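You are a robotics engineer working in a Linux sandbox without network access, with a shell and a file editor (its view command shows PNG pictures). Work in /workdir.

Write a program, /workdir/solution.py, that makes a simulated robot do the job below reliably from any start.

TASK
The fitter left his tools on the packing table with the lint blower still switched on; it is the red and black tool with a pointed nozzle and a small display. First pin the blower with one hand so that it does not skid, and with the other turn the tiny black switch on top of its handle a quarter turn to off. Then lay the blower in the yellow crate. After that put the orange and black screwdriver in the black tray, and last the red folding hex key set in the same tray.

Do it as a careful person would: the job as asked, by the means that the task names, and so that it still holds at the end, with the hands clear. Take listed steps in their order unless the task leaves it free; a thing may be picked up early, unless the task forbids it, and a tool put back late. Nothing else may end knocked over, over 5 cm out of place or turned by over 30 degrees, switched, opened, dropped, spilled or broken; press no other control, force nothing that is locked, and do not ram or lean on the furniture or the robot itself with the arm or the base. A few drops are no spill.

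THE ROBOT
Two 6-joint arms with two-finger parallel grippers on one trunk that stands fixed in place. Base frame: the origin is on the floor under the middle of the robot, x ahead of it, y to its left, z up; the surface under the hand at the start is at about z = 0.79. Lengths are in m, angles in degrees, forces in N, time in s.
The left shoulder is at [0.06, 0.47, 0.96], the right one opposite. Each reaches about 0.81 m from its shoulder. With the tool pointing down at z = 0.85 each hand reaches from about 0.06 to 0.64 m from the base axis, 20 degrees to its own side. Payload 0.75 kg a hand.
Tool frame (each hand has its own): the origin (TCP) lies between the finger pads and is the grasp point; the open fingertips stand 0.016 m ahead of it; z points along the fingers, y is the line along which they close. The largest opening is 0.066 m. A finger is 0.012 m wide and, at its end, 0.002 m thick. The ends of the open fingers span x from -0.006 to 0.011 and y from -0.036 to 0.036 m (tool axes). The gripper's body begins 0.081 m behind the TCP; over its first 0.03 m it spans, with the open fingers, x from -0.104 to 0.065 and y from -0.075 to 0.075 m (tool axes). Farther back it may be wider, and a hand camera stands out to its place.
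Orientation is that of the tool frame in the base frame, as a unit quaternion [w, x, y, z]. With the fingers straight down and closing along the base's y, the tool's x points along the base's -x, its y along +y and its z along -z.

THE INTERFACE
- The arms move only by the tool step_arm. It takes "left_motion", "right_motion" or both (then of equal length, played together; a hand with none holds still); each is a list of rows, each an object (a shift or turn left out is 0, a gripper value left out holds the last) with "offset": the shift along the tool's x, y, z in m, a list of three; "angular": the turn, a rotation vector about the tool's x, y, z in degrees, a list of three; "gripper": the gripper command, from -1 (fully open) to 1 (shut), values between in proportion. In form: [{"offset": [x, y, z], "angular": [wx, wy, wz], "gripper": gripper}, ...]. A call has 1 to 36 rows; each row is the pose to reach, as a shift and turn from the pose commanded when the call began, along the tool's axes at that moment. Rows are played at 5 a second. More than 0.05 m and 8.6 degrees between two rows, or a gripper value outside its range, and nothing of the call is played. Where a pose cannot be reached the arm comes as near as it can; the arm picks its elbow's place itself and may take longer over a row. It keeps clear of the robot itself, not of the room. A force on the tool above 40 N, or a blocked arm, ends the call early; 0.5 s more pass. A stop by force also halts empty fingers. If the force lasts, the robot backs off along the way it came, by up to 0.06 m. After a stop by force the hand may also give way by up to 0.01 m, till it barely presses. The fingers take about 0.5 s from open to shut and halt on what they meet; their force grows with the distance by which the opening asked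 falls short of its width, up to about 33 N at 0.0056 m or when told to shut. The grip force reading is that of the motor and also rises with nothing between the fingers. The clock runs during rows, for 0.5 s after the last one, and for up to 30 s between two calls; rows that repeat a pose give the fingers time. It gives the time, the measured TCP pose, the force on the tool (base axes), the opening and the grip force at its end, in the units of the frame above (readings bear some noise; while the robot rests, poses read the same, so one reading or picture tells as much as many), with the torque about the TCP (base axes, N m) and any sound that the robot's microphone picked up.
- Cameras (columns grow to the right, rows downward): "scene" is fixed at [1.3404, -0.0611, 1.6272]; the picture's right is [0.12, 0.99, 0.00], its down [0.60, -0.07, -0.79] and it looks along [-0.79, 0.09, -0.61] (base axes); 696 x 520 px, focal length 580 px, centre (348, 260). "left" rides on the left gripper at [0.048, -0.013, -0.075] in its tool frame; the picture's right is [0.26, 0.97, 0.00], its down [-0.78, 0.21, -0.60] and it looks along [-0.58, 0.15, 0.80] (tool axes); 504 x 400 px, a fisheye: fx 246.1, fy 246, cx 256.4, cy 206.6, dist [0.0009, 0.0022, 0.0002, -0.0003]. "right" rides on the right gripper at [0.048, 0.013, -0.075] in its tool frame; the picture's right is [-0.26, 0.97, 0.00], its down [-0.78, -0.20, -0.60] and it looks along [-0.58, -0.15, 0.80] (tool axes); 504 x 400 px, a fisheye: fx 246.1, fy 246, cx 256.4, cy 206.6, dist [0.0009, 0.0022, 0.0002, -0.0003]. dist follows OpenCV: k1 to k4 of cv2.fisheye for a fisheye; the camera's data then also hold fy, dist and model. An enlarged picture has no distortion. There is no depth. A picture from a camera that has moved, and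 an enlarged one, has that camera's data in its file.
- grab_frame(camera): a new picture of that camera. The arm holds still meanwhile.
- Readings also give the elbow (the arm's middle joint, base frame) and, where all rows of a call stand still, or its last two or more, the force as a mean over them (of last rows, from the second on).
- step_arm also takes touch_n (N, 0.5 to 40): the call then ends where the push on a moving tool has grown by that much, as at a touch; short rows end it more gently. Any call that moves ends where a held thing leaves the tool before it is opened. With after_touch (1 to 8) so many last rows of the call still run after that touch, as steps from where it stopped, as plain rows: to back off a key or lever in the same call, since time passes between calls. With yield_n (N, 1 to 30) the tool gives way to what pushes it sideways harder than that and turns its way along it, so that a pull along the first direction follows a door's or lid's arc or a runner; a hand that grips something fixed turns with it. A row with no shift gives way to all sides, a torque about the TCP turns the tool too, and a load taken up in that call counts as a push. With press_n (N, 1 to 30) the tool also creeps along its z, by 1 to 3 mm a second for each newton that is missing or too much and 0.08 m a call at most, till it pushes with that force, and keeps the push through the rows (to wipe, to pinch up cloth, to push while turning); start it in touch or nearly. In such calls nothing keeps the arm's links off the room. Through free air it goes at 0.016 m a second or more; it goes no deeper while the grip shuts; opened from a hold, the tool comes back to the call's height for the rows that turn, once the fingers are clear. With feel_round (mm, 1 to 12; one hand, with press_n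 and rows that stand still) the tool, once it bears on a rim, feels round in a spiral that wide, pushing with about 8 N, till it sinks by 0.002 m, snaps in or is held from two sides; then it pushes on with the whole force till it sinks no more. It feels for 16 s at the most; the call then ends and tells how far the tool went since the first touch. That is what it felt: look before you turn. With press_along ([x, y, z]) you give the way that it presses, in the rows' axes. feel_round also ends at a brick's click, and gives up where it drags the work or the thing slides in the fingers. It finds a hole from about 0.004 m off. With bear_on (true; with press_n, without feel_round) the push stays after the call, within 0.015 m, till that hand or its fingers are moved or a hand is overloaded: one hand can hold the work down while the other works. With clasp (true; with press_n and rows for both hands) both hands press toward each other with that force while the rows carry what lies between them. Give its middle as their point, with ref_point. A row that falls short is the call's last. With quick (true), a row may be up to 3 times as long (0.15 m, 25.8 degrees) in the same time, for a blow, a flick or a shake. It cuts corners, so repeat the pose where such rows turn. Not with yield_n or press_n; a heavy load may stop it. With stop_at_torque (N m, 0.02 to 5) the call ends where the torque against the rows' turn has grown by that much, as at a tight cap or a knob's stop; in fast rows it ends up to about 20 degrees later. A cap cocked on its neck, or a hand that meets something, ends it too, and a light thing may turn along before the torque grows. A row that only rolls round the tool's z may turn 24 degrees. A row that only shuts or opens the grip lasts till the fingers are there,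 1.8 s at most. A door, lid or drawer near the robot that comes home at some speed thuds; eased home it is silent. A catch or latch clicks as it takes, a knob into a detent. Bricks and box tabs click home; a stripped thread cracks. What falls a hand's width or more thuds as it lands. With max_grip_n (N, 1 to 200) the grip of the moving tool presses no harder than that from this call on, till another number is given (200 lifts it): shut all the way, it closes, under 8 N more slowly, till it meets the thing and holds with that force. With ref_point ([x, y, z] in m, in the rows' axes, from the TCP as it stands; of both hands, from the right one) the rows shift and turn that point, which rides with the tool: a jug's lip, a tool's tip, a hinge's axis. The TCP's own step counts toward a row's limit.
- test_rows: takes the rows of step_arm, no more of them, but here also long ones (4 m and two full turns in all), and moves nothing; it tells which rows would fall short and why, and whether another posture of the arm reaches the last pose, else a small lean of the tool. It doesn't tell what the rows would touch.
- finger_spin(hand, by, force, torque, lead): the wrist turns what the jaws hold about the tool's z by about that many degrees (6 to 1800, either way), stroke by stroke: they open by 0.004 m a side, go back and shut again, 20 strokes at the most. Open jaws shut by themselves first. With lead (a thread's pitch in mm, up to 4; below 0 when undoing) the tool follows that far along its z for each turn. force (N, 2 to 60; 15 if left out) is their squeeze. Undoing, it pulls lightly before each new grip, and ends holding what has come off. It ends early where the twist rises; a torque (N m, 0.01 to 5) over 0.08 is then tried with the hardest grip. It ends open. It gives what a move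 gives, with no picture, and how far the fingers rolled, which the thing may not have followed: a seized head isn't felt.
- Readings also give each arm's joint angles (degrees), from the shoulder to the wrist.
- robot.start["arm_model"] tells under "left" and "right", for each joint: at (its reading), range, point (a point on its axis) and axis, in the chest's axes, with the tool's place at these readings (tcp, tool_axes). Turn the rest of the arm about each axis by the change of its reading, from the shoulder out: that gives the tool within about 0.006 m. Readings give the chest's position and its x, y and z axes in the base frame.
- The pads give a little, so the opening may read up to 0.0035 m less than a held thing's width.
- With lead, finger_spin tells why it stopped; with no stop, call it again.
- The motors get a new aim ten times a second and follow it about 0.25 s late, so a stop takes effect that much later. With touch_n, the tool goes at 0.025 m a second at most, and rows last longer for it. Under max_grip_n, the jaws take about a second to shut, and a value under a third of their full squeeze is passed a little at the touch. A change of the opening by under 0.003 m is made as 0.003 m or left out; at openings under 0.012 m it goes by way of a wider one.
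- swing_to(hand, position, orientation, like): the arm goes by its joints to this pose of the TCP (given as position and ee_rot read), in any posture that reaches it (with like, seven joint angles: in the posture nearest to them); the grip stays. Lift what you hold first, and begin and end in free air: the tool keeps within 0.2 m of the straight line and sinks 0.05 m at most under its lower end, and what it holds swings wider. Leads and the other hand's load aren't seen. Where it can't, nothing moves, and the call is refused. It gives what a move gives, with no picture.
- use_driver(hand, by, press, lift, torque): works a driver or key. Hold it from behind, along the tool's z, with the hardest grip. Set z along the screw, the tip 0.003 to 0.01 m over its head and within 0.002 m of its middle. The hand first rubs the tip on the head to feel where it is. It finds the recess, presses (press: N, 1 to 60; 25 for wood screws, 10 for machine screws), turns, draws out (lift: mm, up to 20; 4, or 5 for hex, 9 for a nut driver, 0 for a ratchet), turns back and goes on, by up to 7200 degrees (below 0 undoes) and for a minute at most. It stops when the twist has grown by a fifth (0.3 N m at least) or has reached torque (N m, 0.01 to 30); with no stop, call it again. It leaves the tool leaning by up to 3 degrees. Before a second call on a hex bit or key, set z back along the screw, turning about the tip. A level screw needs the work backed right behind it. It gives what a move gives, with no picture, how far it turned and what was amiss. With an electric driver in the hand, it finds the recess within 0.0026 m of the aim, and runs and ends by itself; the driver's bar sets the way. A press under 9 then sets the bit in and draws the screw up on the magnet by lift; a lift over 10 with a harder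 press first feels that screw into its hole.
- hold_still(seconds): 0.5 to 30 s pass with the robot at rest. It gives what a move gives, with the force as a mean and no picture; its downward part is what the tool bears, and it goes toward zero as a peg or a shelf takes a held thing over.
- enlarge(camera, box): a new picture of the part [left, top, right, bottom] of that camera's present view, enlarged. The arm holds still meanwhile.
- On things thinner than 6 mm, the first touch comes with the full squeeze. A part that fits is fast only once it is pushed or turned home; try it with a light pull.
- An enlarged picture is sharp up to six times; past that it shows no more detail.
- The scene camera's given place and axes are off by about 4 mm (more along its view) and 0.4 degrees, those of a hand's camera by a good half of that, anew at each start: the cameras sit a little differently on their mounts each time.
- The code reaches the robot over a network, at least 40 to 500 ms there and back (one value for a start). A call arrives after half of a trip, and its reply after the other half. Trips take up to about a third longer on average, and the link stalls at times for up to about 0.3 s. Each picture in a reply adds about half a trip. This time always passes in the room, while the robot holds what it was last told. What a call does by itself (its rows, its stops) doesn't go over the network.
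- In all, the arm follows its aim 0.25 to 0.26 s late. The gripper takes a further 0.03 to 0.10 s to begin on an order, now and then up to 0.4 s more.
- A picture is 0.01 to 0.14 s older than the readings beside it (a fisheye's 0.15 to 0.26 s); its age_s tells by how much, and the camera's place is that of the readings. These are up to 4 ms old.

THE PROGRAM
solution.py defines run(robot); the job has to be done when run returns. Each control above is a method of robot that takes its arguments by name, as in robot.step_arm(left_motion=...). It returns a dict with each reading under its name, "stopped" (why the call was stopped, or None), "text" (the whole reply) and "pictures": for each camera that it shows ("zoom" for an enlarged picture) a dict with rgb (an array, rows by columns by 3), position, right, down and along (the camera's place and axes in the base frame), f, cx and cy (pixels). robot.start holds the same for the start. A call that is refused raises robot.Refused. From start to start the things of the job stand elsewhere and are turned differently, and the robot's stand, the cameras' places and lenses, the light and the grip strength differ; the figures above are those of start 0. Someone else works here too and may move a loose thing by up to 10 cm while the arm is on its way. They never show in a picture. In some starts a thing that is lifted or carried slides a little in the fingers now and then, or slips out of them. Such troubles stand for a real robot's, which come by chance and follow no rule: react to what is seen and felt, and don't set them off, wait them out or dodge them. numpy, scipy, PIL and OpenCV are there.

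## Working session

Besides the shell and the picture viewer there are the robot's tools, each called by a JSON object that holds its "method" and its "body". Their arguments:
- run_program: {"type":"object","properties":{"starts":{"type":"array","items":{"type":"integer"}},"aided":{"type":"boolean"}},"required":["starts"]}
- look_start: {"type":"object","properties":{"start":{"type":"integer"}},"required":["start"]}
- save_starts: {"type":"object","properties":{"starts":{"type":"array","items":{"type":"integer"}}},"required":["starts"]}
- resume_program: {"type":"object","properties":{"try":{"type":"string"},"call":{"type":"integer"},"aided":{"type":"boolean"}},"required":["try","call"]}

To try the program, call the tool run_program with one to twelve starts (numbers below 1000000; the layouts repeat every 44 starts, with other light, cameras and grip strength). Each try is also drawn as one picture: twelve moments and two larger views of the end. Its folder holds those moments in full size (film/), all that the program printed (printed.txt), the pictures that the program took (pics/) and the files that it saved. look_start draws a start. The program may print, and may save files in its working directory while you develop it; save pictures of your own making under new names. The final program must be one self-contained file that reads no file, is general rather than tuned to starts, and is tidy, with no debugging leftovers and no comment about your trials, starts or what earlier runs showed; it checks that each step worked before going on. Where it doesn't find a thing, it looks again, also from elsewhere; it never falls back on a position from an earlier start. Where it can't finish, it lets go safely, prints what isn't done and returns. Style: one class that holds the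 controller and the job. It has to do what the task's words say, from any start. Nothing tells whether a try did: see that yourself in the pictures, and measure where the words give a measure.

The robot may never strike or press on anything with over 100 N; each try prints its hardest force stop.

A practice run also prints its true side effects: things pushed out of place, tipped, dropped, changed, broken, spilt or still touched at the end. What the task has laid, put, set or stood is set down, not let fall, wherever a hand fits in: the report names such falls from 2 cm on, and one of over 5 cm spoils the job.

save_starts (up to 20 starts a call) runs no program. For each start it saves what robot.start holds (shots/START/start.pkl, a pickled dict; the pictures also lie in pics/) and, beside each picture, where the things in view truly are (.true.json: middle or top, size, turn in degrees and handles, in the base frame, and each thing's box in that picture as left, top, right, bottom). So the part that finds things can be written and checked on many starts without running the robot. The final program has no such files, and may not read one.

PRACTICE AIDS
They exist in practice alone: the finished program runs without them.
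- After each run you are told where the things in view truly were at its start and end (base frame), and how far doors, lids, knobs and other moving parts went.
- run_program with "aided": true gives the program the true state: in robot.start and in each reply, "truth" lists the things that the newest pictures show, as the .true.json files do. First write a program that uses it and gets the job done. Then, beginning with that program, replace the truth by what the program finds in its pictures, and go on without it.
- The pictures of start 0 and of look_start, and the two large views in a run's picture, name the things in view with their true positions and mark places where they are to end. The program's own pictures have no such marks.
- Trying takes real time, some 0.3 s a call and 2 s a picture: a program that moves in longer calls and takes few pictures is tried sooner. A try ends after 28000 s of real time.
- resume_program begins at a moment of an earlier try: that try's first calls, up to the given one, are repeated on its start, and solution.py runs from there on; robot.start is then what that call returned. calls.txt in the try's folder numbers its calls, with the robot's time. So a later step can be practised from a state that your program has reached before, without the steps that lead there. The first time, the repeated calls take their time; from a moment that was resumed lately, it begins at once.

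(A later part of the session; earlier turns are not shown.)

```bash
cd /workdir && sed -n 1,340p src/d_job.py
```

```text
# ---------------------------------------------------------------- the robot and its job

OTHER = {'left': 'right', 'right': 'left'}
REST = {'left': np.array([0.15, 0.24, 1.08, 0, 0, -69]), 'right': np.array([0.15, -0.24, 1.08, 0, 0, 69])}
STOWAGE = {'blower': 'crate', 'screwdriver': 'tray', 'hex key set': 'tray'}
WORK_AREA = (0.15, -0.85), (0.82, 0.85)
LOOKOUTS = grid((0.32, 0.6), (-0.6, -0.3, 0, 0.3, 0.6))
TABLE_TOP = solid(block(-500, 1500, -1500, 1500, 0, 1000 * TABLE))
PEDESTALS = [solid(block(-70, 70, -70, 70, -200, 60), shoulder) for shoulder in SHOULDER.values()]
ROW_TIME = 0.2
AWKWARD, MISSED = 16, 1e3


class Setback(Exception):
    """A step did not work, but may be tried again."""


def crowding(gap, least, ample):
    """The cost of a gap: nothing if ample, growing as it narrows, and prohibitive under the least."""
    return 10 * ramp(gap, ample, least) ** 2 + MISSED * (gap < least)


def backed_off(poses, rise):
    """The poses drawn back along the fingers until they are higher by the rise."""
    way = pointing(poses)
    return shifted(poses, way * rise / np.minimum(way[..., 2:], -0.6))


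def moved(before, after, distance, angle):
    return length(before[:2] - after[:2]) > distance or abs(wrap(before[2] - after[2])) > angle


def nearest_hand(place):
    return min(OTHER, key=lambda hand: length(place[:2] - SHOULDER[hand][:2]))


def lookout(hand, place, roll):
    """A pose well above the table from which a hand points at a place."""
    heading, distance = bearing(hand, place), length(place[:2] - SHOULDER[hand][:2])
    radius = np.clip(distance, 0.27, 0.48)
    pose = np.r_[SHOULDER[hand][:2] + radius * spin(heading)[:2, 0], TABLE + 0.2, 0, 0, heading + roll]
    return pose + leaning(np.degrees(np.arctan2(distance - radius, 0.2)), heading)


class Job:
    def __init__(self, robot):
        self.robot = robot
        self.now = robot.start
        self.aim = {hand: self.pose(hand) for hand in OTHER}
        self.extra_lag = {hand: np.zeros((2, 6)) for hand in OTHER}
        self.adrift = {hand: False for hand in OTHER}
        self.reach = EASY_REACH
        self.load = {hand: None for hand in OTHER}
        self.places = {}
        self.doubts = set(SHAPES)
        self.switched_off = False
        self.stowed = set()

    # ------------------------------------------------------------ moving

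    def call(self, control, **arguments):
        reply = getattr(self.robot, control)(**arguments)
        if 'left_position' in reply:
            self.now = reply
        return reply

    def pose(self, hand):
        w, x, y, z = self.now[hand + '_ee_rot']
        return as_pose(hand, self.now[hand + '_position'], Rotation.from_quat([x, y, z, w]).as_matrix())

    def opening(self, hand):
        return self.now[hand + '_width']

    def reached(self, hand, poses):
        return within_reach(hand, poses, self.reach)[0]

    def play(self, hand, aims, opening=None, **options):
        """Commands a series of poses, one to a row. Tells whether the arm went through them unhindered."""
        grip = {} if opening is None else {'gripper': float(np.clip(1 - 2 * opening / WIDEST, -1, 1))}
        self.check_load(hand)
        for first in range(0, len(aims), 36):
            part, axes = np.array(aims[first:first + 36]), attitude(self.aim[hand])
            offsets = (part[:, :3] - self.aim[hand][:3]) @ axes
            turns = Rotation.from_matrix(axes.T @ attitude(part)).as_rotvec(degrees=True)
            rows = [{'offset': a.tolist(), 'angular': b.tolist(), **grip} for a, b in zip(offsets, turns)]
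            reply = self.call('step_arm', **{hand + '_motion': rows}, **options)
            hindered = reply['stopped'] or 'out of reach' in reply['text']
            self.aim[hand] = self.pose(hand) if hindered else part[-1]
            self.adrift[hand] |= bool(hindered or 'press_n' in options)
            self.check_load(hand)
            if hindered:
                return False
        return True

    def move(self, hand, *stops, speed=0.2, opening=None, free=True):
        """Goes through the stops on straight lines, commanding each joint ahead by the lag that friction gives it."""
        stops = np.vstack([self.pose(hand), unwound(hand, np.array(stops))])
        steps = np.diff(stops, axis=0)
        rows = np.maximum(length(steps[:, :3]) / (speed * ROW_TIME), length(steps[:, 3:]) / min(7, 100 * speed))
        marks = np.r_[0, np.cumsum(rows + 1e-6)]
        pace = np.r_[0.5, np.ones(int(marks[-1])), 0.5, 0.2]
        times = np.r_[0, np.cumsum(pace)] * marks[-1] / pace.sum()
        path = np.stack([np.interp(times, marks, column) for column in stops.T], 1)
        path[1:] = self.reached(hand, path[1:])
        wanted = joints(hand, path)
        commands, anchor, way = [joints(hand, self.aim[hand])], wanted[0], np.zeros(6)
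        lag, extra = commands[0] - wanted[0], self.load[hand].extra_lag if self.load[hand] else self.extra_lag[hand]
        for pose, before, angles in zip(path[1:], wanted, wanted[1:]):
            turning = np.abs(angles - anchor) > 0.04
            way, anchor = np.where(turning, np.sign(angles - anchor), way), np.where(turning, angles, anchor)
            backward, forward = joint_lag(pose, hand) + extra
            old, lag = lag, np.where(way > 0, forward, np.where(way < 0, backward, lag))
            if len(commands) == 1 and np.abs(lag - old).max() > 0.8:
                commands.append(before + lag)
            commands.append(angles + lag)
        aims = [self.aim[hand]]
        for before, angles in zip(commands, commands[1:]):
            position, axes = tool_at(hand, angles)
            swing = Rotation.from_matrix(axes.T @ attitude(aims[-1])).magnitude()
            count = int(max(length(position - aims[-1][:3]) / 0.046, np.degrees(swing) / 8)) + 1
            aims += [as_pose(hand, *tool_at(hand, q)) for q in np.linspace(before, angles, count + 1)[1:]]
        done = self.play(hand, aims[1:] + aims[-1:], opening)
        if done and free:
            miss = wanted[-1] - joints(hand, self.pose(hand))
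            extra[:] = np.clip(extra + 0.7 * np.array([way < 0, way > 0]) * miss, -1.5, 1.5)
        return done

    def ease(self, hand):
        """Deals with a stop. A stretched arm's friction reads as a great force, so the arms stay more bent then."""
        reach = min(self.reach, arm_joints(hand, self.pose(hand))[1]) - 0.015
        if reach < 0.51:
            raise Setback(f'the {hand} hand was held up')
        self.reach = reach

    def go(self, hand, goal, **options):
        """A straight move through free air."""
        while not self.move(hand, goal, **options):
            self.ease(hand)

    def rise(self, hand, height, **options):
        self.go(hand, shifted(self.pose(hand), height * UP), **options)

    def settle(self, hand, goal, tolerance, speed, opening=None):
        """Moves until the hand reads within the tolerance of a goal close to a thing."""
        for _ in range(4):
            if not self.move(hand, goal, speed=speed, opening=opening):
                self.ease(hand)
                break
            miss = length((goal[:3] - self.pose(hand)[:3]) * [1, 1, 0.6])
            if not tolerance < miss < 0.01:
                break
        if length((goal[:3] - self.pose(hand)[:3]) * [1, 1, 0.6]) > tolerance + 0.003:
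            raise Setback(f'the {hand} hand did not get down to its place')

    def set_fingers(self, hand, opening):
        self.play(hand, [self.aim[hand]] * 2, opening)

    def swing(self, hand, pose):
        """Goes to a pose in free air by an absolute command, after which the commanded pose is known for sure."""
        pose = self.reached(hand, pose)
        x, y, z, w = Rotation.from_matrix(attitude(pose)).as_quat().tolist()
        try:
            reply = self.call('swing_to', hand=hand, position=pose[:3].tolist(), orientation=[w, x, y, z])
            self.aim[hand], self.adrift[hand] = (self.pose(hand), True) if reply['stopped'] else (pose, False)
        except self.robot.Refused:
            self.move(hand, pose)

    def things(self, *without):
        return [box for name, place in self.places.items() if name not in without for box in bulk_of(name, place)]

    def obstacles(self, hand, *without):
        """The known things and the rest of the robot."""
        return self.things(*without) + PEDESTALS + bulk_of_hand(self.pose(OTHER[hand]), self.opening(OTHER[hand]))

    def arch(self, hand, goal, opening):
        """The lowest arch to a pose that keeps the hand and its load clear of everything."""
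        load = self.load[hand]
        sagged = in_hand(SHAPES[load.name].points, load.hold) @ spin([-load.sag, load.sag], 1) if load else []
        points = np.vstack([PALM_POINTS, finger_points(opening), *sagged])
        start, goal = self.pose(hand), unwound(hand, goal)
        path = np.linspace(start, goal, 4 + int(length((goal - start) * [30, 30, 0, 0.05, 0.05, 0.05])))
        lifts = np.arange(0, 0.2, 0.015)
        cloud = carried(points, self.reached(hand, path[:, None] + np.outer(lifts, np.eye(6)[2])))
        gaps = np.minimum(clearance(cloud, self.obstacles(hand, load and load.name)),
                          cloud[..., 2].min(-1) - TABLE - 0.008)
        heights = path[:, 2] + lifts[np.argmax(np.minimum(gaps, 0.028) - 0.01 * lifts, 1)]
        raised = np.where(heights > path[:, 2], heights, 0)
        heights = np.max([heights, np.r_[raised[1:], 0], np.r_[0, raised[:-1]]], 0)
        path[:, 2] = np.minimum(np.maximum.accumulate(heights), np.maximum.accumulate(heights[::-1])[::-1])
        return *path, goal

    def travel(self, hand, goal, speed=0.2, opening=None):
        widest = max(self.opening(hand), opening or 0)
        while not self.move(hand, *self.arch(hand, goal, widest), speed=speed, opening=opening):
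            self.ease(hand)
        if length(self.pose(hand)[:3] - goal[:3]) > 0.03:
            raise Setback(f'the {hand} hand did not arrive')

    def withdraw(self, hand):
        """Lifts an empty hand straight up, clear of the things on the table."""
        if self.pose(hand)[2] < TABLE + 0.12:
            if self.opening(hand) > EMPTY and self.now[hand + '_finger_force'] > 5:
                self.set_fingers(hand, self.opening(hand) + 0.012)
            self.rise(hand, TABLE + 0.17 - self.pose(hand)[2], speed=0.1, free=not self.adrift[hand])
        if self.adrift[hand]:
            self.swing(hand, self.pose(hand))

    def park(self, hand):
        if length(self.pose(hand)[:3] - REST[hand][:3]) > 0.05:
            self.withdraw(hand)
            self.travel(hand, REST[hand], speed=0.23, opening=WIDEST)

    # ------------------------------------------------------------ looking

    def view(self, camera, around=None):
        """A new picture, or an enlarged one round some points, with the hands' own parts marked as unseen."""
        if around is None:
            picture = self.call('grab_frame', camera=camera)['pictures'][camera]
        else:
            whole, points = around
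            pixels, size = project(whole, points), np.array(whole.maps.shape[1::-1])
            half = np.minimum(size / 2, np.maximum((pixels.max(0) - pixels.min(0)) / size, 1 / 6).max() * size / 2)
            middle = np.clip((pixels.max(0) + pixels.min(0)) / 2, half, size - half)
            box = [int(round(value)) for value in np.r_[middle - half, middle + half]]
            picture = self.call('enlarge', camera=camera, box=box)['pictures']['zoom']
        view = make_view(picture, self.pose(camera)[:3] if camera in OTHER else None)
        for hand in OTHER:
            for corners in fingers(self.opening(hand) + 0.002) + ([] if hand == camera else PALM):
                hide(view, carried(wires(corners), self.pose(hand)), 5)
        return view

    def holder_at(self, place):
        """The bin that a place lies in or over, if any."""
        for holder in BINS:
            if holder in self.places:
                offset = (place[:2] - self.places[holder][:2]) @ spin(self.places[holder][2])[:2, :2]
                if (np.abs(offset) < SHAPES[holder].inside + 0.01).all():
                    return holder
        return None

    def looks(self, name, place):
        """A thing's shape as it shows against the table or the bin at a place."""
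        holder = None if name in BINS else self.holder_at(place)
        return against(SHAPES[name], SHAPES[holder].parts[0][0] if holder else PALE)

    def recognise(self, view, name, guess, radius):
        """Finds a thing in a view, at its guessed place or else within a radius of it."""
        fits = [fit(view, self.looks(name, guess), guess)]
        if fits[0].match < 0.85 or fits[0].visible < 0.15:
            places = search(view, self.looks(name, guess), guess[:2] - radius, guess[:2] + radius)
            others = (fit(view, self.looks(name, place), place) for place in places)
            fits += [other for other in others if other.match > 0.64 and other.visible > 0.25]
        return max((f for f in fits if f.match > 0.55 and f.visible > 0.15),
                   key=lambda f: f.match + 0.2 * f.visible + 0.03 * (f is fits[0]), default=None)

    def survey(self, names):
        """Looks for things anywhere on the table with the scene camera, and gives the names of those it finds."""
        whole, seen = self.view('scene'), []
        for name in names:
            places = search(whole, against(SHAPES[name], PALE), *WORK_AREA)
            fits = sorted((fit(whole, self.looks(name, place), place) for place in places),
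                          key=lambda f: -f.match - 0.2 * f.visible)
            for found in fits[:3]:
                if name not in BINS:
                    close = self.view('scene', (whole, posed(1.5 * SHAPES[name].points, found.place)))
                    rivals = [f.place for f in fits if length(f.place[:2] - found.place[:2]) < 0.12]
                    found = max((fit(close, self.looks(name, place), place) for place in rivals), key=lambda f: f.match)
                if found.match > 0.5 and found.visible > 0.3:
                    self.places[name] = found.place * [1, 1, 1, 0]
                    seen.append(name)
                    break
        return seen

    def watch(self, hand, name, twice=False):
        """Looks at a thing with a hand's camera until it is seen lying still, and notes it and its neighbours."""
        before, load, unseen = None if twice else self.places[name], self.load[hand], 0
        while unseen < 2:
            view = self.view(hand)
            for _, points, _ in SHAPES[load.name].parts if load else ():
                hide(view, carried(in_hand(points, load.hold), self.pose(hand)), 8)
            found = self.recognise(view, name, self.places[name], 0.13)
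            if found is not None:
                self.places[name] = found.place
                if before is not None and not moved(before, found.place, *((0.0015, 1.5) if twice else (0.03, 8))):
                    self.doubts.discard(name)
                    self.note_neighbours(view, name, load and load.name)
                    return found
                before, twice = found.place, True
            unseen += 1 if found is None else 0.2
            self.call('hold_still', seconds=0.5)
        self.doubts.add(name)
        raise Setback(f'the {hand} hand does not see the {name} lying still')

    def note_neighbours(self, view, name, held):
        for other, place in self.places.items():
            if other not in (name, held) and length(place[:2] - self.places[name][:2]) < 0.1 + extent(SHAPES[other])[0]:
                found = self.recognise(view, other, place, 0.1)
                if found is not None and found.match > 0.75 and found.visible > 0.5:
                    self.places[other] = found.place

    def look_at(self, hand, name, place, roll=0):
        """Tells whether a hand, from well above, sees a thing near a place."""
        self.park(OTHER[hand])
        self.travel(hand, lookout(hand, place, roll), opening=WIDEST)
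        found = self.recognise(self.view(hand), name, place, 0.18)
        if found is not None:
            self.places[name] = found.place
            self.watch(hand, name)
        return found is not None

    def locate(self, hand, name):
        """Makes sure of a thing's place: looks where it was last, then with the scene camera, then everywhere."""
        if name not in self.doubts:
            return
        if name in self.places and any(self.look_at(hand, name, self.places[name], roll) for roll in (0, 70)):
            return
        self.park(hand)
        if self.survey([name]) and self.look_at(nearest_hand(self.places[name]), name, self.places[name], -70):
            return
        for x, y in sorted(LOOKOUTS, key=lambda point: point[1]):
            if self.look_at(nearest_hand(np.array([x, y])), name, np.array([x, y, 0, 0])):
                return
        raise Setback(f'the {name} is nowhere to be seen')

    def read_switch(self, hand, blower):
        """The switch's mark, as a hand sees it on the blower that it has just found, or None if it is unclear."""
        around = self.view(hand), posed(block(-95, -70, -12, 12, 50, 60), blower.place)
        mark = find_mark(self.view(hand, around), blower.place, blower.tilt)
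        return mark if mark.contrast > 0.25 and ON - 20 <= mark.angle <= OFF + 20 else None

    def review_hold(self, hand):
        """Looks at how a thing really sits in the fingers, for it may have slid or sagged."""
        load, view, pose = self.load[hand], self.view(hand), self.pose(hand)
        self.check_load(hand)
        shape = against(self.looks(load.name, pose), PALE)
        changes = grid((0, -0.015, 0.015), [0], (0, 0.008), [0], (0, -10, 10, -20, 20), [0])
        found = max((fit_held(view, shape, pose, load.hold + change) for change in changes), key=lambda f: f.match)
        found = fit_held(view, shape, pose, found.hold)
        load.hold, load.sag = (found.hold, 10) if found.match > 0.7 else (load.hold, 25)
        return found
```

```bash
cd /workdir && sed -n 341,700p src/d_job.py; cat dev/tail.py dev/lib.py dev/show.sh dev/sum.py build.sh
```

```text
    # ------------------------------------------------------------ planning

    def strain(self, hand, poses, opening, obstacles, touched=(), rise=None, bias=0):
        """The cost of working at each of the poses and of coming down to it, and the poses as the arm reaches them."""
        poses, lean = within_reach(hand, poses, self.reach)
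        above = backed_off(poses, 0.09) if rise is None else shifted(poses, rise * UP)
        above, lean_above = within_reach(hand, above, self.reach)
        cost = bias + (lean / 5) ** 2 + MISSED * ((lean > 26) | np.isinf(lean_above))
        for stage in (poses, above):
            angles = joints(hand, stage)
            twist = np.maximum(np.abs(angles[:, 5]), np.abs(wrap(stage[:, 5] - bearing(hand, stage))))
            cost = cost + MISSED * ((np.abs(angles[:, 3]) > 80) | (angles[:, 4] < 15) | (angles[:, 4] > 120))
            cost = cost + 2 * ramp(twist, 100, 165) + MISSED * (twist > 165)
            cost = cost + 2 * ramp(arm_joints(hand, stage)[1], 0.53, FULL_REACH) ** 2
        best = np.argsort(cost)[:min(400, (cost < MISSED).sum())]
        gaps = np.zeros(len(poses))
        if len(best):
            gaps[best] = np.min([np.minimum(
                clearance(carried(PALM_POINTS, stage), obstacles + list(touched) + [TABLE_TOP]) - 0.005,
                clearance(carried(finger_points(opening), stage), obstacles))
                for stage in (poses[best], (2 * poses[best] + above[best]) / 3)], 0)
        return cost + crowding(gaps, 0.002, 0.025), poses

    def plan_transfer(self, hand, name, spots, spot_costs):
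        """The cheapest way for a hand to grip a thing and set it down on one of the spots."""
        shape, place = SHAPES[name], self.places[name]
        along, flip, pitch, askew = grid(shape.slack, (0, 180), np.arange(-30, 61, 7.5), (0, -12, 12, -24, 24)).T
        grips = leaning(pitch, flip + askew) + np.outer(flip + askew, np.eye(6)[5])
        grips[:, 0], grips[:, 2] = shape.grip[0] + along, shape.grip[1]
        best = SimpleNamespace(cost=MISSED)
        for play, risk in ((0.024, 0), (0.013, 8)):
            opening, tried = shape.width + play, set()
            costs, poses = self.strain(hand, pose_on(place, grips), opening, self.obstacles(hand, name),
                                       bulk_of(name, place))
            costs += risk + (pitch / 20) ** 2 + (askew * 0.0024 / play) ** 2 + (along / 0.015) ** 2
            for k in np.argsort(costs):
                if costs[k] >= best.cost or len(tried) > 14:
                    break
                if (flip[k], pitch[k]) not in tried:
                    tried.add((flip[k], pitch[k]))
                    cost = costs[k] + self.plan_release(hand, name, hold_on(place, poses[k]), spots, spot_costs)[0]
                    if cost < best.cost:
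                        best = SimpleNamespace(cost=cost, grip=grips[k], opening=opening)
        return best

    def plan_release(self, hand, name, hold, spots, spot_costs):
        """The cost of the best spot for a thing that is held in a given way, and that spot."""
        if not len(spots):
            return MISSED, None
        costs = self.strain(hand, pose_on(spots, hold), SHAPES[name].width + LEEWAY, self.obstacles(hand, name),
                            rise=0.09, bias=spot_costs)[0]
        return costs.min(), spots[costs.argmin()]

    def spots_in(self, name, holder):
        """Places on the floor of a bin for a thing, leaving room for what is still to come, and their costs."""
        shape, inside = SHAPES[name], SHAPES[holder].inside
        x, y, yaw = grid(np.linspace(-0.6, 0.6, 13) * inside[0], np.linspace(-0.6, 0.6, 13) * inside[1],
                         np.arange(0, 360, 15)).T
        local = np.c_[x, y, yaw, np.full(len(x), FLOOR)]
        gaps = (inside - np.abs(posed(np.vstack(shape.bulk), local)[..., :2])).min((1, 2))
        local, gaps = local[gaps > 0.008], gaps[gaps > 0.008]
        place = self.places[holder]
        spots = np.c_[place[:2] + local[:, :2] @ spin(place[2])[:2, :2].T, local[:, 2:] + place[2:]]
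        gaps = np.minimum(gaps, clearance(posed(shape.points, spots), self.things(name, holder)) + 0.004)
        costs = crowding(gaps, 0.008, 0.25 * inside[0])
        for other in set(STOWAGE) - self.stowed - {name}:
            if STOWAGE[other] == holder:
                berths = grid((-0.45 * inside[0], 0.45 * inside[0]), (-0.2 * inside[1], 0.2 * inside[1]), [0], [FLOOR])
                room = np.max([clearance(posed(shape.points, local), bulk_of(other, berth)) for berth in berths], 0)
                costs += 20 * ramp(room, 0.025, -0.015) ** 2
        return spots[costs < MISSED], costs[costs < MISSED]

    def spots_near(self, name):
        """Free places on the table where a thing can be worked on from straight above, and their costs."""
        shape, place, hand = SHAPES[name], self.places[name], nearest_hand(self.places[STOWAGE[name]])
        spots = grid(np.arange(0.3, 0.52, 0.02), np.arange(-0.4, 0.3, 0.02), np.arange(0, 360, 15), [place[3]])
        key = posed(np.array([[SWITCH_X if name == 'blower' else shape.grip[0], 0, 0]]), spots)[:, 0]
        radius = length(key[:, :2] - SHOULDER[hand][:2])
        ends = posed(np.vstack(shape.bulk), spots)[..., 0]
        usable = (radius < 0.56) & (radius > 0.3) & (ends.min(1) > 0.25) & (ends.max(1) < 0.56)
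        if name == 'blower':
            usable &= (np.abs(wrap(spots[:, 2] + 90)) < 50) & (length(spots[:, :2] - SHOULDER['right'][:2]) < 0.68)
        spots, radius = spots[usable], radius[usable]
        costs = (crowding(clearance(posed(shape.points, spots), self.things(name)), 0.02, 0.06)
                 + 4 * ramp(radius, 0.49, 0.56) + 10 * length(spots[:, :2] - place[:2])
                 + np.abs(wrap(spots[:, 2] - place[2])) / 60)
        return spots[costs < MISSED], costs[costs < MISSED]

    def plan_switch(self):
        """How the left hand takes the switch and where the right one pins the blower, both in the blower's frame."""
        place = self.places['blower']
        blower, obstacles = bulk_of('blower', place), self.things('blower') + PEDESTALS
        lean, towards, roll = grid((30, 40, 50, 60), np.arange(90, 271, 15), np.arange(0, 360, 22.5)).T
        pins = leaning(lean, towards) + np.outer(towards + roll, np.eye(6)[5])
        pins[:, :3] = PIN_POINT - FINGERTIP * pointing(pins)
        best = SimpleNamespace(cost=MISSED)
        for yaw in (ON, ON + 180):
            sweep = np.array([[SWITCH_X, 0, SWITCH_GRIP, 0, 0, yaw + by] for by in np.linspace(-5, 105, 8)])
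            costs, poses = self.strain('left', pose_on(place, sweep), 0.03, obstacles, blower)
            costs += (length(poses[:, 3:5]) / 4) ** 2
            twist = unwound('left', poses)[:, 5]
            if twist[-1] > twist[0] and costs.max() < best.cost:
                swept = [box for pose in poses for box in bulk_of_hand(pose, 0.03)]
                pin_costs, _ = self.strain('right', pose_on(place, pins), 0, obstacles + swept, blower)
                pin_costs += ((lean - 30) / 20) ** 2 + ((towards - 180) / 60) ** 2
                if costs.max() + pin_costs.min() < best.cost:
                    best = SimpleNamespace(cost=costs.max() + pin_costs.min(), pin=pins[pin_costs.argmin()],
                                           grip=np.array([SWITCH_X, 0, SWITCH_GRIP, 0, 0, yaw]))
        return best

    def arrange(self, name, planner):
        """A plan for working on a thing, which is first brought to a better place if it lies awkwardly."""
        plan = planner()
        if plan.cost > AWKWARD:
            spots = self.spots_near(name)
            moves = {hand: self.plan_transfer(hand, name, *spots) for hand in OTHER}
            hand = min(moves, key=lambda key: moves[key].cost)
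            if moves[hand].cost < min(MISSED, 2 * plan.cost):
                self.pick(hand, name, moves[hand])
                self.put_aside(hand)
                plan = planner()
        if plan.cost >= MISSED:
            self.reach = FULL_REACH
            self.doubts.add(name)
            raise Setback(f'there is no way to get at the {name}')
        return plan

    # ------------------------------------------------------------ handling

    def approach(self, hand, name, relative, opening, leeway=0.025):
        """Brings a hand just over a pose on a thing, guided by its camera. Gives that pose and the thing as seen."""
        planned = self.places[name]
        goal = self.reached(hand, pose_on(planned, relative))
        low = max(extent(SHAPES[name])[1] + 0.03 - relative[2], 0.03)
        self.travel(hand, backed_off(goal, low + 0.06), opening=opening)
        for attempt in range(5):
            found = self.watch(hand, name, twice=attempt > 0)
            if moved(planned, found.place, leeway, 500 * leeway):
                raise Setback(f'the {name} is somewhere else now')
            before, goal = goal, pose_on(found.place, relative)
            goal[3:5] += np.clip(found.tilt, -5, 5)
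            goal = self.reached(hand, goal)
            if attempt > 0 and length(goal[:2] - before[:2]) < 0.006:
                return goal, found
            self.go(hand, backed_off(goal, low), speed=0.1)
        raise Setback(f'the {hand} hand does not come to rest over the {name}')

    def pick(self, hand, name, plan):
        self.park(OTHER[hand])
        goal, found = self.approach(hand, name, plan.grip, plan.opening)
        tips = carried(finger_points(plan.opening), goal)[:, 2].min() - TABLE - found.place[3]
        goal[2] += max(0.004 - tips, 0)
        self.doubts.add(name)
        self.settle(hand, goal, 0.003, speed=0.05)
        hold = hold_on(found.place, self.pose(hand))
        self.set_fingers(hand, 0)
        if abs(self.opening(hand) - SHAPES[name].width) > 0.007:
            self.set_fingers(hand, plan.opening)
            raise Setback(f'the fingers did not close on the {name} as they should')
        self.load[hand] = SimpleNamespace(name=name, hold=hold, sag=10, extra_lag=self.extra_lag[hand].copy())
        self.rise(hand, 0.035, speed=0.06)
        self.review_hold(hand)

    def check_load(self, hand):
        """Notices when a held thing has slipped out, and takes it to lie beneath the hand."""
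        load = self.load[hand]
        if load and self.opening(hand) < EMPTY:
            self.load[hand], self.places[load.name] = None, place_under(self.pose(hand), load.hold)
            raise Setback(f'the {load.name} slipped out of the {hand} hand')

    def carry(self, hand, spots, height):
        """Takes the held thing to a height over the best of the spots, and gives that spot."""
        load = self.load[hand]
        cost, spot = self.plan_release(hand, load.name, load.hold, *spots)
        if cost >= MISSED:
            self.reach = FULL_REACH
            raise Setback(f'the {hand} hand reaches no free spot for the {load.name}')
        self.travel(hand, shifted(pose_on(spot, load.hold), height * UP), speed=0.13)
        return spot

    def set_down(self, hand, spot):
        """Lowers the held thing onto a spot, lets go, and looks how it has come to lie."""
        name, goal = self.load[hand].name, pose_on(spot, self.load[hand].hold)
        self.go(hand, shifted(goal, 0.022 * UP), speed=0.07)
        self.move(hand, shifted(goal, -0.004 * UP), speed=0.03, free=False)
        if self.pose(hand)[2] > goal[2] + 0.018:
            raise Setback(f'the {name} did not come down')
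        self.load[hand], self.places[name] = None, spot
        self.set_fingers(hand, self.opening(hand) + LEEWAY)
        self.rise(hand, 0.11, speed=0.08)
        self.set_fingers(hand, WIDEST)
        return self.watch(hand, name)

    def put_aside(self, hand):
        self.set_down(hand, self.carry(hand, self.spots_near(self.load[hand].name), 0.035))

    def let_go(self, hand):
        """Lowers the held thing where it is until it rests on something, and opens the fingers."""
        pose = self.pose(hand)
        self.move(hand, np.r_[pose[:2], TABLE + self.load[hand].hold[2], pose[3:]], speed=0.025, free=False)
        self.load[hand] = None
        self.set_fingers(hand, self.opening(hand) + LEEWAY)

    def pin(self, relative):
        """Presses the shut fingers of the right hand on the blower's body, where they stay. Gives its place."""
        goal, found = self.approach('right', 'blower', relative, WIDEST)
        self.set_fingers('right', 0)
        self.settle('right', shifted(goal, 0.012 * UP), 0.003, speed=0.06)
        self.move('right', shifted(goal, 0.002 * UP), speed=0.03, free=False)
        down = (-UP @ attitude(self.aim['right'])).tolist()
        self.play('right', [self.aim['right']] * 10, press_n=10, press_along=down, bear_on=True)
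        self.check_pin(found.place)
        return found.place

    def check_pin(self, place):
        found = self.recognise(self.view('right'), 'blower', place, 0.1)
        place = place if found is None else found.place
        tip = carried(FINGERTIP * UP[None], self.pose('right'))[0] - posed(np.zeros((1, 3)), place)[0]
        if (np.abs(tip @ spin(place[2]) - PIN_POINT) > [0.03, 0.022, 0.016]).any():
            self.doubts.add('blower')
            raise Setback('the blower is not pinned')
        return tip @ spin(place[2]) - PIN_POINT

    def turn_switch(self, goal, angle):
        """Takes the switch with the left hand and turns it by an angle, then gently on against its stop."""
        self.settle('left', goal, 0.002, speed=0.04, opening=0.026)
        self.set_fingers('left', 0)
        if not EMPTY < self.opening('left') < 0.018:
            raise Setback('the fingers did not close on the switch')
        clicked = False
        for angles, options in ((np.linspace(0, angle, 19), {}), (np.arange(16.0), {'stop_at_torque': 0.15})):
            position, axes = self.aim['left'][:3], attitude(self.aim['left'])
            self.play('left', [as_pose('left', position, axes @ spin(-by)) for by in angles[1:]], **options)
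            clicked = clicked or 'click' in self.now['text']
        self.set_fingers('left', 0.026)
        self.rise('left', 0.035, speed=0.06, free=False)
        self.set_fingers('left', WIDEST)
        return clicked

    # ------------------------------------------------------------ the job

    def switch_off(self):
        self.locate('left', 'crate')
        self.locate('right', 'blower')
        plan = self.arrange('blower', self.plan_switch)
        self.park('left')
        pinned = self.pin(plan.pin)
        goal, blower = self.approach('left', 'blower', plan.grip, WIDEST, leeway=0.045)
        mark = self.read_switch('left', blower)
        if mark is None or mark.angle < OFF - 8:
            self.check_pin(pinned)
            turned = mark.angle - ON if mark and mark.angle > ON + 12 else 0
            offset = spin(blower.place[2])[:2, :2] @ mark.offset / 2 if mark else np.zeros(2)
            clicked = self.turn_switch(goal + np.r_[offset, 0, 0, 0, turned], OFF - ON - turned)
            mark = self.read_switch('left', self.watch('left', 'blower'))
            if not (mark.angle > OFF - 8 if mark else clicked):
                raise Setback('the switch did not go to off')
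        self.switched_off = True

    def stow(self, name, holder):
        hand = nearest_hand(self.places[holder]) if holder in self.places else 'right'
        self.locate(hand, holder)
        self.locate(hand, name)
        hand = nearest_hand(self.places[holder])
        plan = self.arrange(name, lambda: self.plan_transfer(hand, name, *self.spots_in(name, holder)))
        self.pick(hand, name, plan)
        expected, height = self.places[holder], SHAPES[holder].height + 0.03
        spot = self.carry(hand, self.spots_in(name, holder), height)
        for _ in range(3):
            self.review_hold(hand)
            if moved(expected, self.watch(hand, holder).place, 0.04, 12):
                self.doubts.add(holder)
                raise Setback(f'the {holder} is somewhere else now')
            before, spot = spot, self.carry(hand, self.spots_in(name, holder), height)
            if not moved(before, spot, 0.04, 20):
                break
        found = self.set_down(hand, spot)
        if self.holder_at(found.place) != holder or abs(found.place[3] - spot[3]) > 0.018:
            raise Setback(f'the {name} does not lie on the floor of the {holder}')
        mark = self.read_switch(hand, found) if name == 'blower' else None
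        if mark and mark.angle < OFF - 25:
            self.switched_off = False
            raise Setback('the switch is on again')
        self.stowed.add(name)

    def undone(self):
        """The steps that are still to do, in their order."""
        steps = [] if self.switched_off else [('switch off the blower', self.switch_off)]
        return steps + [(f'put the {name} in the {holder}', partial(self.stow, name, holder))
                        for name, holder in STOWAGE.items() if name not in self.stowed]

    def recover(self):
        """Empties the hands and lifts them clear. The left one gives way first when both are at the blower."""
        for hand in OTHER:
            if self.load[hand]:
                self.put_aside(hand)
        both = all(length(self.pose(hand)[:3] - REST[hand][:3]) > 0.05 for hand in OTHER)
        for hand in OTHER:
            (self.park if both else self.withdraw)(hand)

    def finish(self):
        for hand in OTHER:
            try:
                if self.load[hand]:
                    self.let_go(hand)
                self.park(hand)
            except (Setback, self.robot.Refused) as setback:
                print(f'While clearing away: {setback}.')
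        steps = [text for text, _ in self.undone()]
        print(f'Not done: {", ".join(steps)}.' if steps else 'Done.')

    def run(self):
        for hand in OTHER:
            self.swing(hand, REST[hand])
        self.survey(SHAPES)
        setbacks = Counter()
        while self.undone() and max(setbacks.values(), default=0) < 6 and sum(setbacks.values()) < 24:
            try:
                self.recover()
                self.undone()[0][1]()
            except (Setback, self.robot.Refused) as setback:
                print(f'Trying again: {setback}.')
                setbacks[str(setback)] += 1
        self.finish()


def run(robot):
    Job(robot).run()


# ==== DEV TAIL
import pickle as _pk, traceback as _tb, sys as _sys
_LOG, _TXT, _T, _N = [], [], {}, [0]
_NAMES={'blower':'lint blower','screwdriver':'cross screwdriver','hex key set':'hex key set','crate':'steamed yarn crate','tray':'condensate tray'}
def _f(a,k=1,n=0): return '['+' '.join('%.*f'%(n,x*k) for x in a)+']'
def _p(p): return _f(p[:3],1000)+_f(p[3:])
def _say(*a): _TXT.append(' '.join(str(x) for x in a))
_call=Job.call
def _c(self,control,**kw):
    o=_call(self,control,**kw); _N[0]+=1
    for t in o.get('truth',[]):
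        if 'top' in t or t['name'] not in ('steamed yarn crate','condensate tray'): _T[t['name']]=t
    st=[]; fr=_sys._getframe(1)
    while fr:
        if 'self' in fr.f_locals and fr.f_code.co_name[0]!='_' and isinstance(fr.f_locals['self'],Job): st.append(fr.f_code.co_name)
        fr=fr.f_back
    where='/'.join(x for x in st[::-1][1:] if x not in('play','view'))
    _LOG.append(dict(n=_N[0],control=control,kw=kw,where=where,now={k:v for k,v in self.now.items() if k not in('pictures','arm_model')},truth=dict(_T),places={k:np.array(v) for k,v in self.places.items()},
        load={h:(l.name,np.array(l.hold)) for h,l in self.load.items() if l},pictures={c:{k:v for k,v in p.items() if k!='rgb'} for c,p in o.get('pictures',{}).items()}))
    extra=[l for l in o['text'].split('\n') if l and not l.startswith(('stopped','left_','right_','clock','chest','left joints','right joints'))]
    if control in('step_arm','swing_to'):
        h='left' if 'left_motion' in kw or kw.get('hand')=='left' else 'right'
        _say(_N[0],'t%.1f'%o['clock'],where,h[0].upper(),len(kw.get(h+'_motion',[])),_p(self.pose(h)),'F'+_f(o[h+'_force']),'Tz%.2f'%o[h+'_wrist_torque'][2],'w%.1f/%.0f'%(o[h+'_width']*1000,o[h+'_finger_force']),'STOP '+o['stopped'].split('): ')[-1][:45] if o['stopped'] else '',*extra)
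    elif control not in('grab_frame','enlarge','hold_still'): _say(_N[0],control,where,*extra)
    return o
Job.call=_c
_move=Job.move
def _m(self,hand,*stops,**kw):
    n=len(_TXT); r=_move(self,hand,*stops,**kw)
    if len(_TXT)>n: _TXT[-1]+=' err'+_f(self.pose(hand)[:3]-stops[-1][:3],1000,1)
    return r
Job.move=_m
def _wrap(name,fmt):
    if not hasattr(Job,name): return
    old=getattr(Job,name)
    def new(self,*a,**kw):
        r=old(self,*a,**kw)
        try: _say('  ',name,fmt(self,r,*a,**kw))
        except Exception as e: _say('  ',name,'fmt',repr(e))
        return r
    setattr(Job,name,new)
def _err(name,place):
    t=_T.get(_NAMES[name])
    if not t: return ''
    c=t.get('centre') or t['top']; return 'err'+_f([(place[0]-c[0])*1000,(place[1]-c[1])*1000,wrap(place[2]-t['yaw'],SHAPES[name].period)],1,1)
def _pl(p): return _f(np.array(p[:4])*[1000,1000,1,1000],1,1)
_wrap('recognise',lambda s,r,v,name,*a,**k:'#%d %s '%(_N[0],name)+('None' if r is None else '%s tilt%s m%.2f v%.2f %s'%(_pl(r.place),_f(r.tilt,1,1),r.match,r.visible,_err(name,r.place))))
_wrap('survey',lambda s,r,names,*a,**k:str(r)+' '.join(n+_pl(s.places[n])+_err(n,s.places[n]) for n in names if n in s.places))
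_wrap('plan_transfer',lambda s,r,h,n,*a,**k:'%s %s %.1f %s'%(h,n,r.cost,_p(r.grip) if r.cost<MISSED else ''))
_wrap('plan_switch',lambda s,r:'%.1f %s'%(r.cost,_p(r.pin)+_p(r.grip) if r.cost<MISSED else ''))
_wrap('read_switch',lambda s,r,*a,**k:'#%d %s truth %s'%(_N[0],r and 'c%.2f a%d %s'%(r.contrast,r.angle,_f(r.offset,1000,1)),_T.get('lint blower switch',{}).get('now')))
_wrap('check_pin',lambda s,r,*a,**k:_f(r,1000,1))
_wrap('review_hold',lambda s,r,h:'#%d m%.2f hold%s truetilt %s'%(_N[0],r.match,_p(s.load[h].hold),_T.get(_NAMES[s.load[h].name],{}).get('tilt')))
_wrap('plan_release',lambda s,r,*a,**k:None) if 0 else 0
_wrap('ease',lambda s,r,h:'%.3f'%s.reach)
_init=Setback.__init__
def _si(self,*a): _say('!!',*a); _init(self,*a)
Setback.__init__=_si
_run=run
def run(robot):
    try: _run(robot); print('t%.0f'%_LOG[-1]['now']['clock'])
    except Exception:
        _say(_tb.format_exc()); print(_tb.format_exc()[-600:])
    finally:
        open('log.txt','w').write('\n'.join(_TXT)+'\n'); _pk.dump(_LOG,open('log.pkl','wb'))
import glob,sys
sys.path.insert(0,'/workdir/dev')
exec(''.join(open(f).read() for f in sorted(glob.glob('/workdir/src/*.py'))))
np.set_printoptions(precision=3,suppress=True,linewidth=200)
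NAMES={'blower':'lint blower','screwdriver':'cross screwdriver','hex key set':'hex key set','crate':'steamed yarn crate','tray':'condensate tray'}
def tplace(t):
    c=t.get('centre') or t['top']; return np.array([c[0],c[1],t['yaw'],0.])
def q2R(q): return Rotation.from_quat([q[1],q[2],q[3],q[0]]).as_matrix()
def draw(v,sh,f,im=None,r=None):
    im=v.rgb[:,:,::-1].copy() if im is None else im
    st=np.r_[f.place,f.tilt]
    for c,pts,l in sh.parts:
        if c!=ANY:
            px=project(v,posed(pts,st,v.pivot)); cv2.polylines(im,[cv2.convexHull((px*16).astype(np.int32))],True,(0,255,0),1,cv2.LINE_AA,4)
    return im
def crop(v,im,place,r=60,size=260):
    px=project(v,posed(np.array([[0,0,.015]]),place))[0]; k=size/2/r
    return cv2.warpAffine(im,np.array([[k,0,size/2-px[0]*k],[0,k,size/2-px[1]*k]]),(size,size))
import pickle
def runlog(d):
    L=pickle.load(open(f'/workdir/runs/{d}/log.pkl','rb')); files=sorted(glob.glob(f'/workdir/runs/{d}/pics/*.png'))
    files=[f for f in files if not f.split('/')[-1].startswith('000')]; k=0
    for e in L:
        if 'hex keys' in e['places']: e['places']['hex key set']=e['places'].pop('hex keys'); e['load']={h:(n.replace('keys','key set'),x) for h,(n,x) in e['load'].items()}
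        for c,p in e['pictures'].items(): p['file']=files[k]; k+=1
    return {e['n']:e for e in L}
class Fake:
    def __init__(s,e):
        s.start=e['now']; s.e=e
    def _p(s,**k): return dict(s.e['now'],pictures={c:dict(p,rgb=cv2.imread(p['file'])[:,:,::-1].copy()) for c,p in s.e['pictures'].items()})
    def grab_frame(s,camera):
        o=s._p(); o['pictures']={camera:list(o['pictures'].values())[0]}; return o
def replay(e):
    j=Job(Fake(e)); j.places=dict(e['places'])
    for h,(n,hold) in e['load'].items(): j.load[h]=SimpleNamespace(name=n,hold=hold,sag=10)
    return j,j.view(e['kw']['camera'])
def shown(v,gamma=.7):
    im=(255*(v.rgb[:,:,::-1]/255.)**gamma).astype(np.uint8); m=v.maps[...,SEEN]<.5; im[m]=im[m]*.7+[60,0,0]; return im
show () 
{ 
    awk -v a=$2 -v b=$3 '$1+0>=a{p=1} p{print} $1+0>=b{exit}' runs/$1/log.txt | sed 's/stopped in row/STOP/; s/the force on the tool passed its limit at//; s/(the readings are from after the stop)//; s/; the commanded pose.*//' | cut -c1-170
}
# one line per run: end state checks from the truth log
from lib import *; import re
for d in sorted(glob.glob('/workdir/runs/%s*'%sys.argv[1]),key=lambda d:int(d.split('start')[1])):
    L=pickle.load(open(d+'/log.pkl','rb')); t=open(d+'/log.txt').read(); o=d.split('_')[-1][5:]
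    first={}; 
    for e in L:
        for k,v in e['truth'].items(): first.setdefault(k,v)
    T=L[-1]['truth']
    if T:
        for k in T:
            if k in first and k not in [NAMES[n] for n in STOWAGE]+['lint blower switch']:
                m=length(tplace(T[k])[:2]-tplace(first[k])[:2])
                if m>.004: o+=' MOVED %s %.0f'%(k[-5:],m*1000)
        # blower's skid while switching
        E=[e for e in L if 'turn_switch' in e['where']]; a=[e for e in L if e['n']==E[0]['n']-1][0]; b=[e for e in L if e['n']>E[-1]['n'] and e['pictures']][0]
        s=tplace(b['truth']['lint blower'])-tplace(a['truth']['lint blower']); o+=' skid %.0f/%.0f sw%.0f'%(1000*length(s[:2]),wrap(s[2]),T['lint blower switch']['now'])
    o+=' w'+','.join(re.findall(r'turn_switch L 18 .* w(\S+)/',t))
    o+=' pin'+','.join(re.findall(r'check_pin (\S.*)',t)[-1:])
    o+=' mk'+','.join(re.findall(r'read_switch #\d+ (?:c\S+ a)?(\w+)',t))
    M=[float(x) for x in re.findall(r'recognise .* m(\d\.\d+)',t)]; o+=' m%.2f'%min(M)+' none%d'%len(re.findall('recognise .*None',t))
    o+=' hold%.2f'%min(float(x) for x in re.findall(r'review_hold \S+ m(\S+)',t))
    o+=' stops%d'%len(re.findall('STOP the force',t))+' mv%d'%len(re.findall(r'arrange/pick/rise',t))
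    print(o)
#!/bin/bash
cd /workdir; cat src/*.py > solution.py; [ "$1" = final ] || cat dev/tail.py >> solution.py; python -c "import ast;ast.parse(open('solution.py').read())"; wc -l solution.py
```

```bash
cd /workdir && . dev/show.sh; show 011_start9 44 75
```

```text
44 t98.6 recover/park/withdraw/rise/go/move L 7 [527 159 968][-5 -7 40] F[21 -14 3] Tz0.04 w66.0/0  err[0.0 -0.4 8.0]
45 t99.8 recover/park/withdraw/swing L 0 [527 159 965][-5 -7 40] F[1 0 4] Tz-0.03 w66.0/0 
46 t104.8 recover/park/travel/move L 20 [151 240 1075][5 2 -69] F[-1 5 -7] Tz0.01 w66.0/0  err[1.0 -0.2 -5.3]
47 t107.9 recover/park/withdraw/rise/go/move R 10 [521 43 929][49 -21 -48] F[-2 -2 -9] Tz-0.27 w0.0/16  err[-0.9 -1.6 -31.1]
48 t109.2 recover/park/withdraw/swing R 0 [520 42 924][49 -21 -48] F[2 2 4] Tz-0.08 w0.0/16 
49 t114.9 recover/park/travel/move R 23 [150 -238 1077][-5 2 69] F[-2 -8 -11] Tz-0.04 w65.9/0  err[0.0 2.5 -2.6]
   plan_transfer left blower 1.0 [-60 0 24][0 -15 0]
50 t119.1 stow/pick/approach/travel/move L 14 [527 176 936][-15 2 -97] F[-20 9 -2] Tz0.06 w62.0/0  err[-1.3 -0.2 1.2]
   recognise #51 blower [510.4 75.8 262.2 -7.4] tilt[4.6 0.5] m0.94 v1.00 err[-3.6 2.8 -2.8]
52 t122.4 stow/pick/approach/go/move L 8 [523 142 874][-10 2 -98] F[-20 11 -0] Tz0.01 w62.0/0  err[1.3 -4.8 1.6]
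   recognise #53 blower [512.6 76.0 262.0 -6.5] tilt[4.6 -0.1] m0.95 v0.98 err[-1.4 3.0 -3.0]
   recognise #55 blower [512.7 76.0 262.0 -6.5] tilt[4.6 -0.1] m0.96 v0.98 err[-1.3 3.0 -3.0]
56 t128.5 stow/pick/settle/move L 10 [521 134 811][-10 2 -98] F[4 -2 5] Tz-0.08 w62.0/0  err[-0.4 -1.6 3.3]
57 t130.1 stow/pick/set_fingers L 2 [520 134 810][-10 2 -98] F[-6 4 4] Tz0.00 w37.8/22 
58 t132.6 stow/pick/rise/go/move L 7 [515 138 829][-9 4 -98] F[0 0 -13] Tz0.03 w37.8/22  err[-5.8 4.7 -16.6]
   review_hold #59 m0.82 hold[-60 0 26][0 -22 0] truetilt 8
60 t143.2 stow/carry/travel/move L 32 [420 470 995][19 -11 69] F[-3 3 -4] Tz-0.12 w38.0/22 STOP  46  stops so far: 1, the hardest at 46 N err[11.1 -10.8 47.2]
!! the left hand was held up
61 t150.4 recover/put_aside/carry/travel/move L 30 [440 136 852][-22 -0 -91] F[2 -1 5] Tz-0.17 w38.0/22  stops so far: 1, the hardest at 46 N err[0.1 -3.8 6.9]
62 t152.4 recover/put_aside/set_down/go/move L 5 [439 137 836][-22 -0 -91] F[2 -2 9] Tz-0.26 w37.8/22  stops so far: 1, the hardest at 46 N err[-1.1 -3.1 4.3]
63 t155.2 recover/put_aside/set_down/move L 9 [444 132 836][-25 -2 -90] F[-13 8 32] Tz-0.14 w37.8/22  stops so far: 1, the hardest at 46 N err[4.1 -8.7 30.6]
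!! the blower did not come down
64 t158.3 recover/put_aside/carry/travel/move L 10 [439 141 840][-22 0 -90] F[2 -1 2] Tz-0.17 w37.8/22  stops so far: 1, the hardest at 46 N err[-1.3 0.8 -4.9]
65 t160.1 recover/put_aside/set_down/go/move L 4 [440 140 836][-22 0 -90] F[-4 3 7] Tz-0.12 w37.8/22  stops so far: 1, the hardest at 46 N err[-0.1 -0.5 4.8]
66 t162.8 recover/put_aside/set_down/move L 9 [448 131 836][-25 -2 -90] F[-0 1 31] Tz0.02 w37.8/22  stops so far: 1, the hardest at 46 N err[7.9 -8.8 30.1]
!! the blower did not come down
67 t166.2 recover/put_aside/carry/travel/move L 11 [441 139 842][-22 -0 -90] F[3 -2 5] Tz-0.21 w37.8/22  stops so far: 1, the hardest at 46 N err[1.1 -1.3 -2.8]
68 t167.9 recover/put_aside/set_down/go/move L 4 [440 139 836][-23 -0 -90] F[7 -4 12] Tz-0.22 w37.8/22  stops so far: 1, the hardest at 46 N err[0.3 -1.1 4.6]
69 t170.7 recover/put_aside/set_down/move L 9 [447 132 835][-25 -3 -90] F[-6 4 31] Tz-0.10 w37.8/22  stops so far: 1, the hardest at 46 N err[6.9 -7.7 29.7]
!! the blower did not come down
70 t173.8 recover/put_aside/carry/travel/move L 10 [438 143 840][-22 1 -90] F[1 -1 2] Tz-0.17 w37.8/22  stops so far: 1, the hardest at 46 N err[-1.5 2.5 -4.8]
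71 t175.5 recover/put_aside/set_down/go/move L 4 [440 141 835][-22 -0 -90] F[-7 7 10] Tz-0.13 w37.8/22  stops so far: 1, the hardest at 46 N err[0.2 0.7 3.7]
72 t178.1 recover/put_aside/set_down/move L 8 [447 131 835][-24 -2 -90] F[-4 3 29] Tz-0.02 w37.8/22  stops so far: 1, the hardest at 46 N err[6.6 -8.8 29.2]
!! the blower did not come down
73 t181.4 recover/put_aside/carry/travel/move L 11 [439 140 839][-22 1 -90] F[1 -2 1] Tz-0.15 w37.8/22  stops so far: 1, the hardest at 46 N err[-0.9 -0.2 -5.6]
74 t183.3 recover/put_aside/set_down/go/move L 4 [441 139 835][-23 -1 -90] F[2 -2 7] Tz-0.13 w37.8/21  stops so far: 1, the hardest at 46 N err[1.0 -1.3 3.2]
75 t186.0 recover/put_aside/set_down/move L 8 [447 133 834][-24 -2 -90] F[-10 6 27] Tz-0.02 w37.8/22  stops so far: 1, the hardest at 46 N err[6.6 -7.2 28.7]
```

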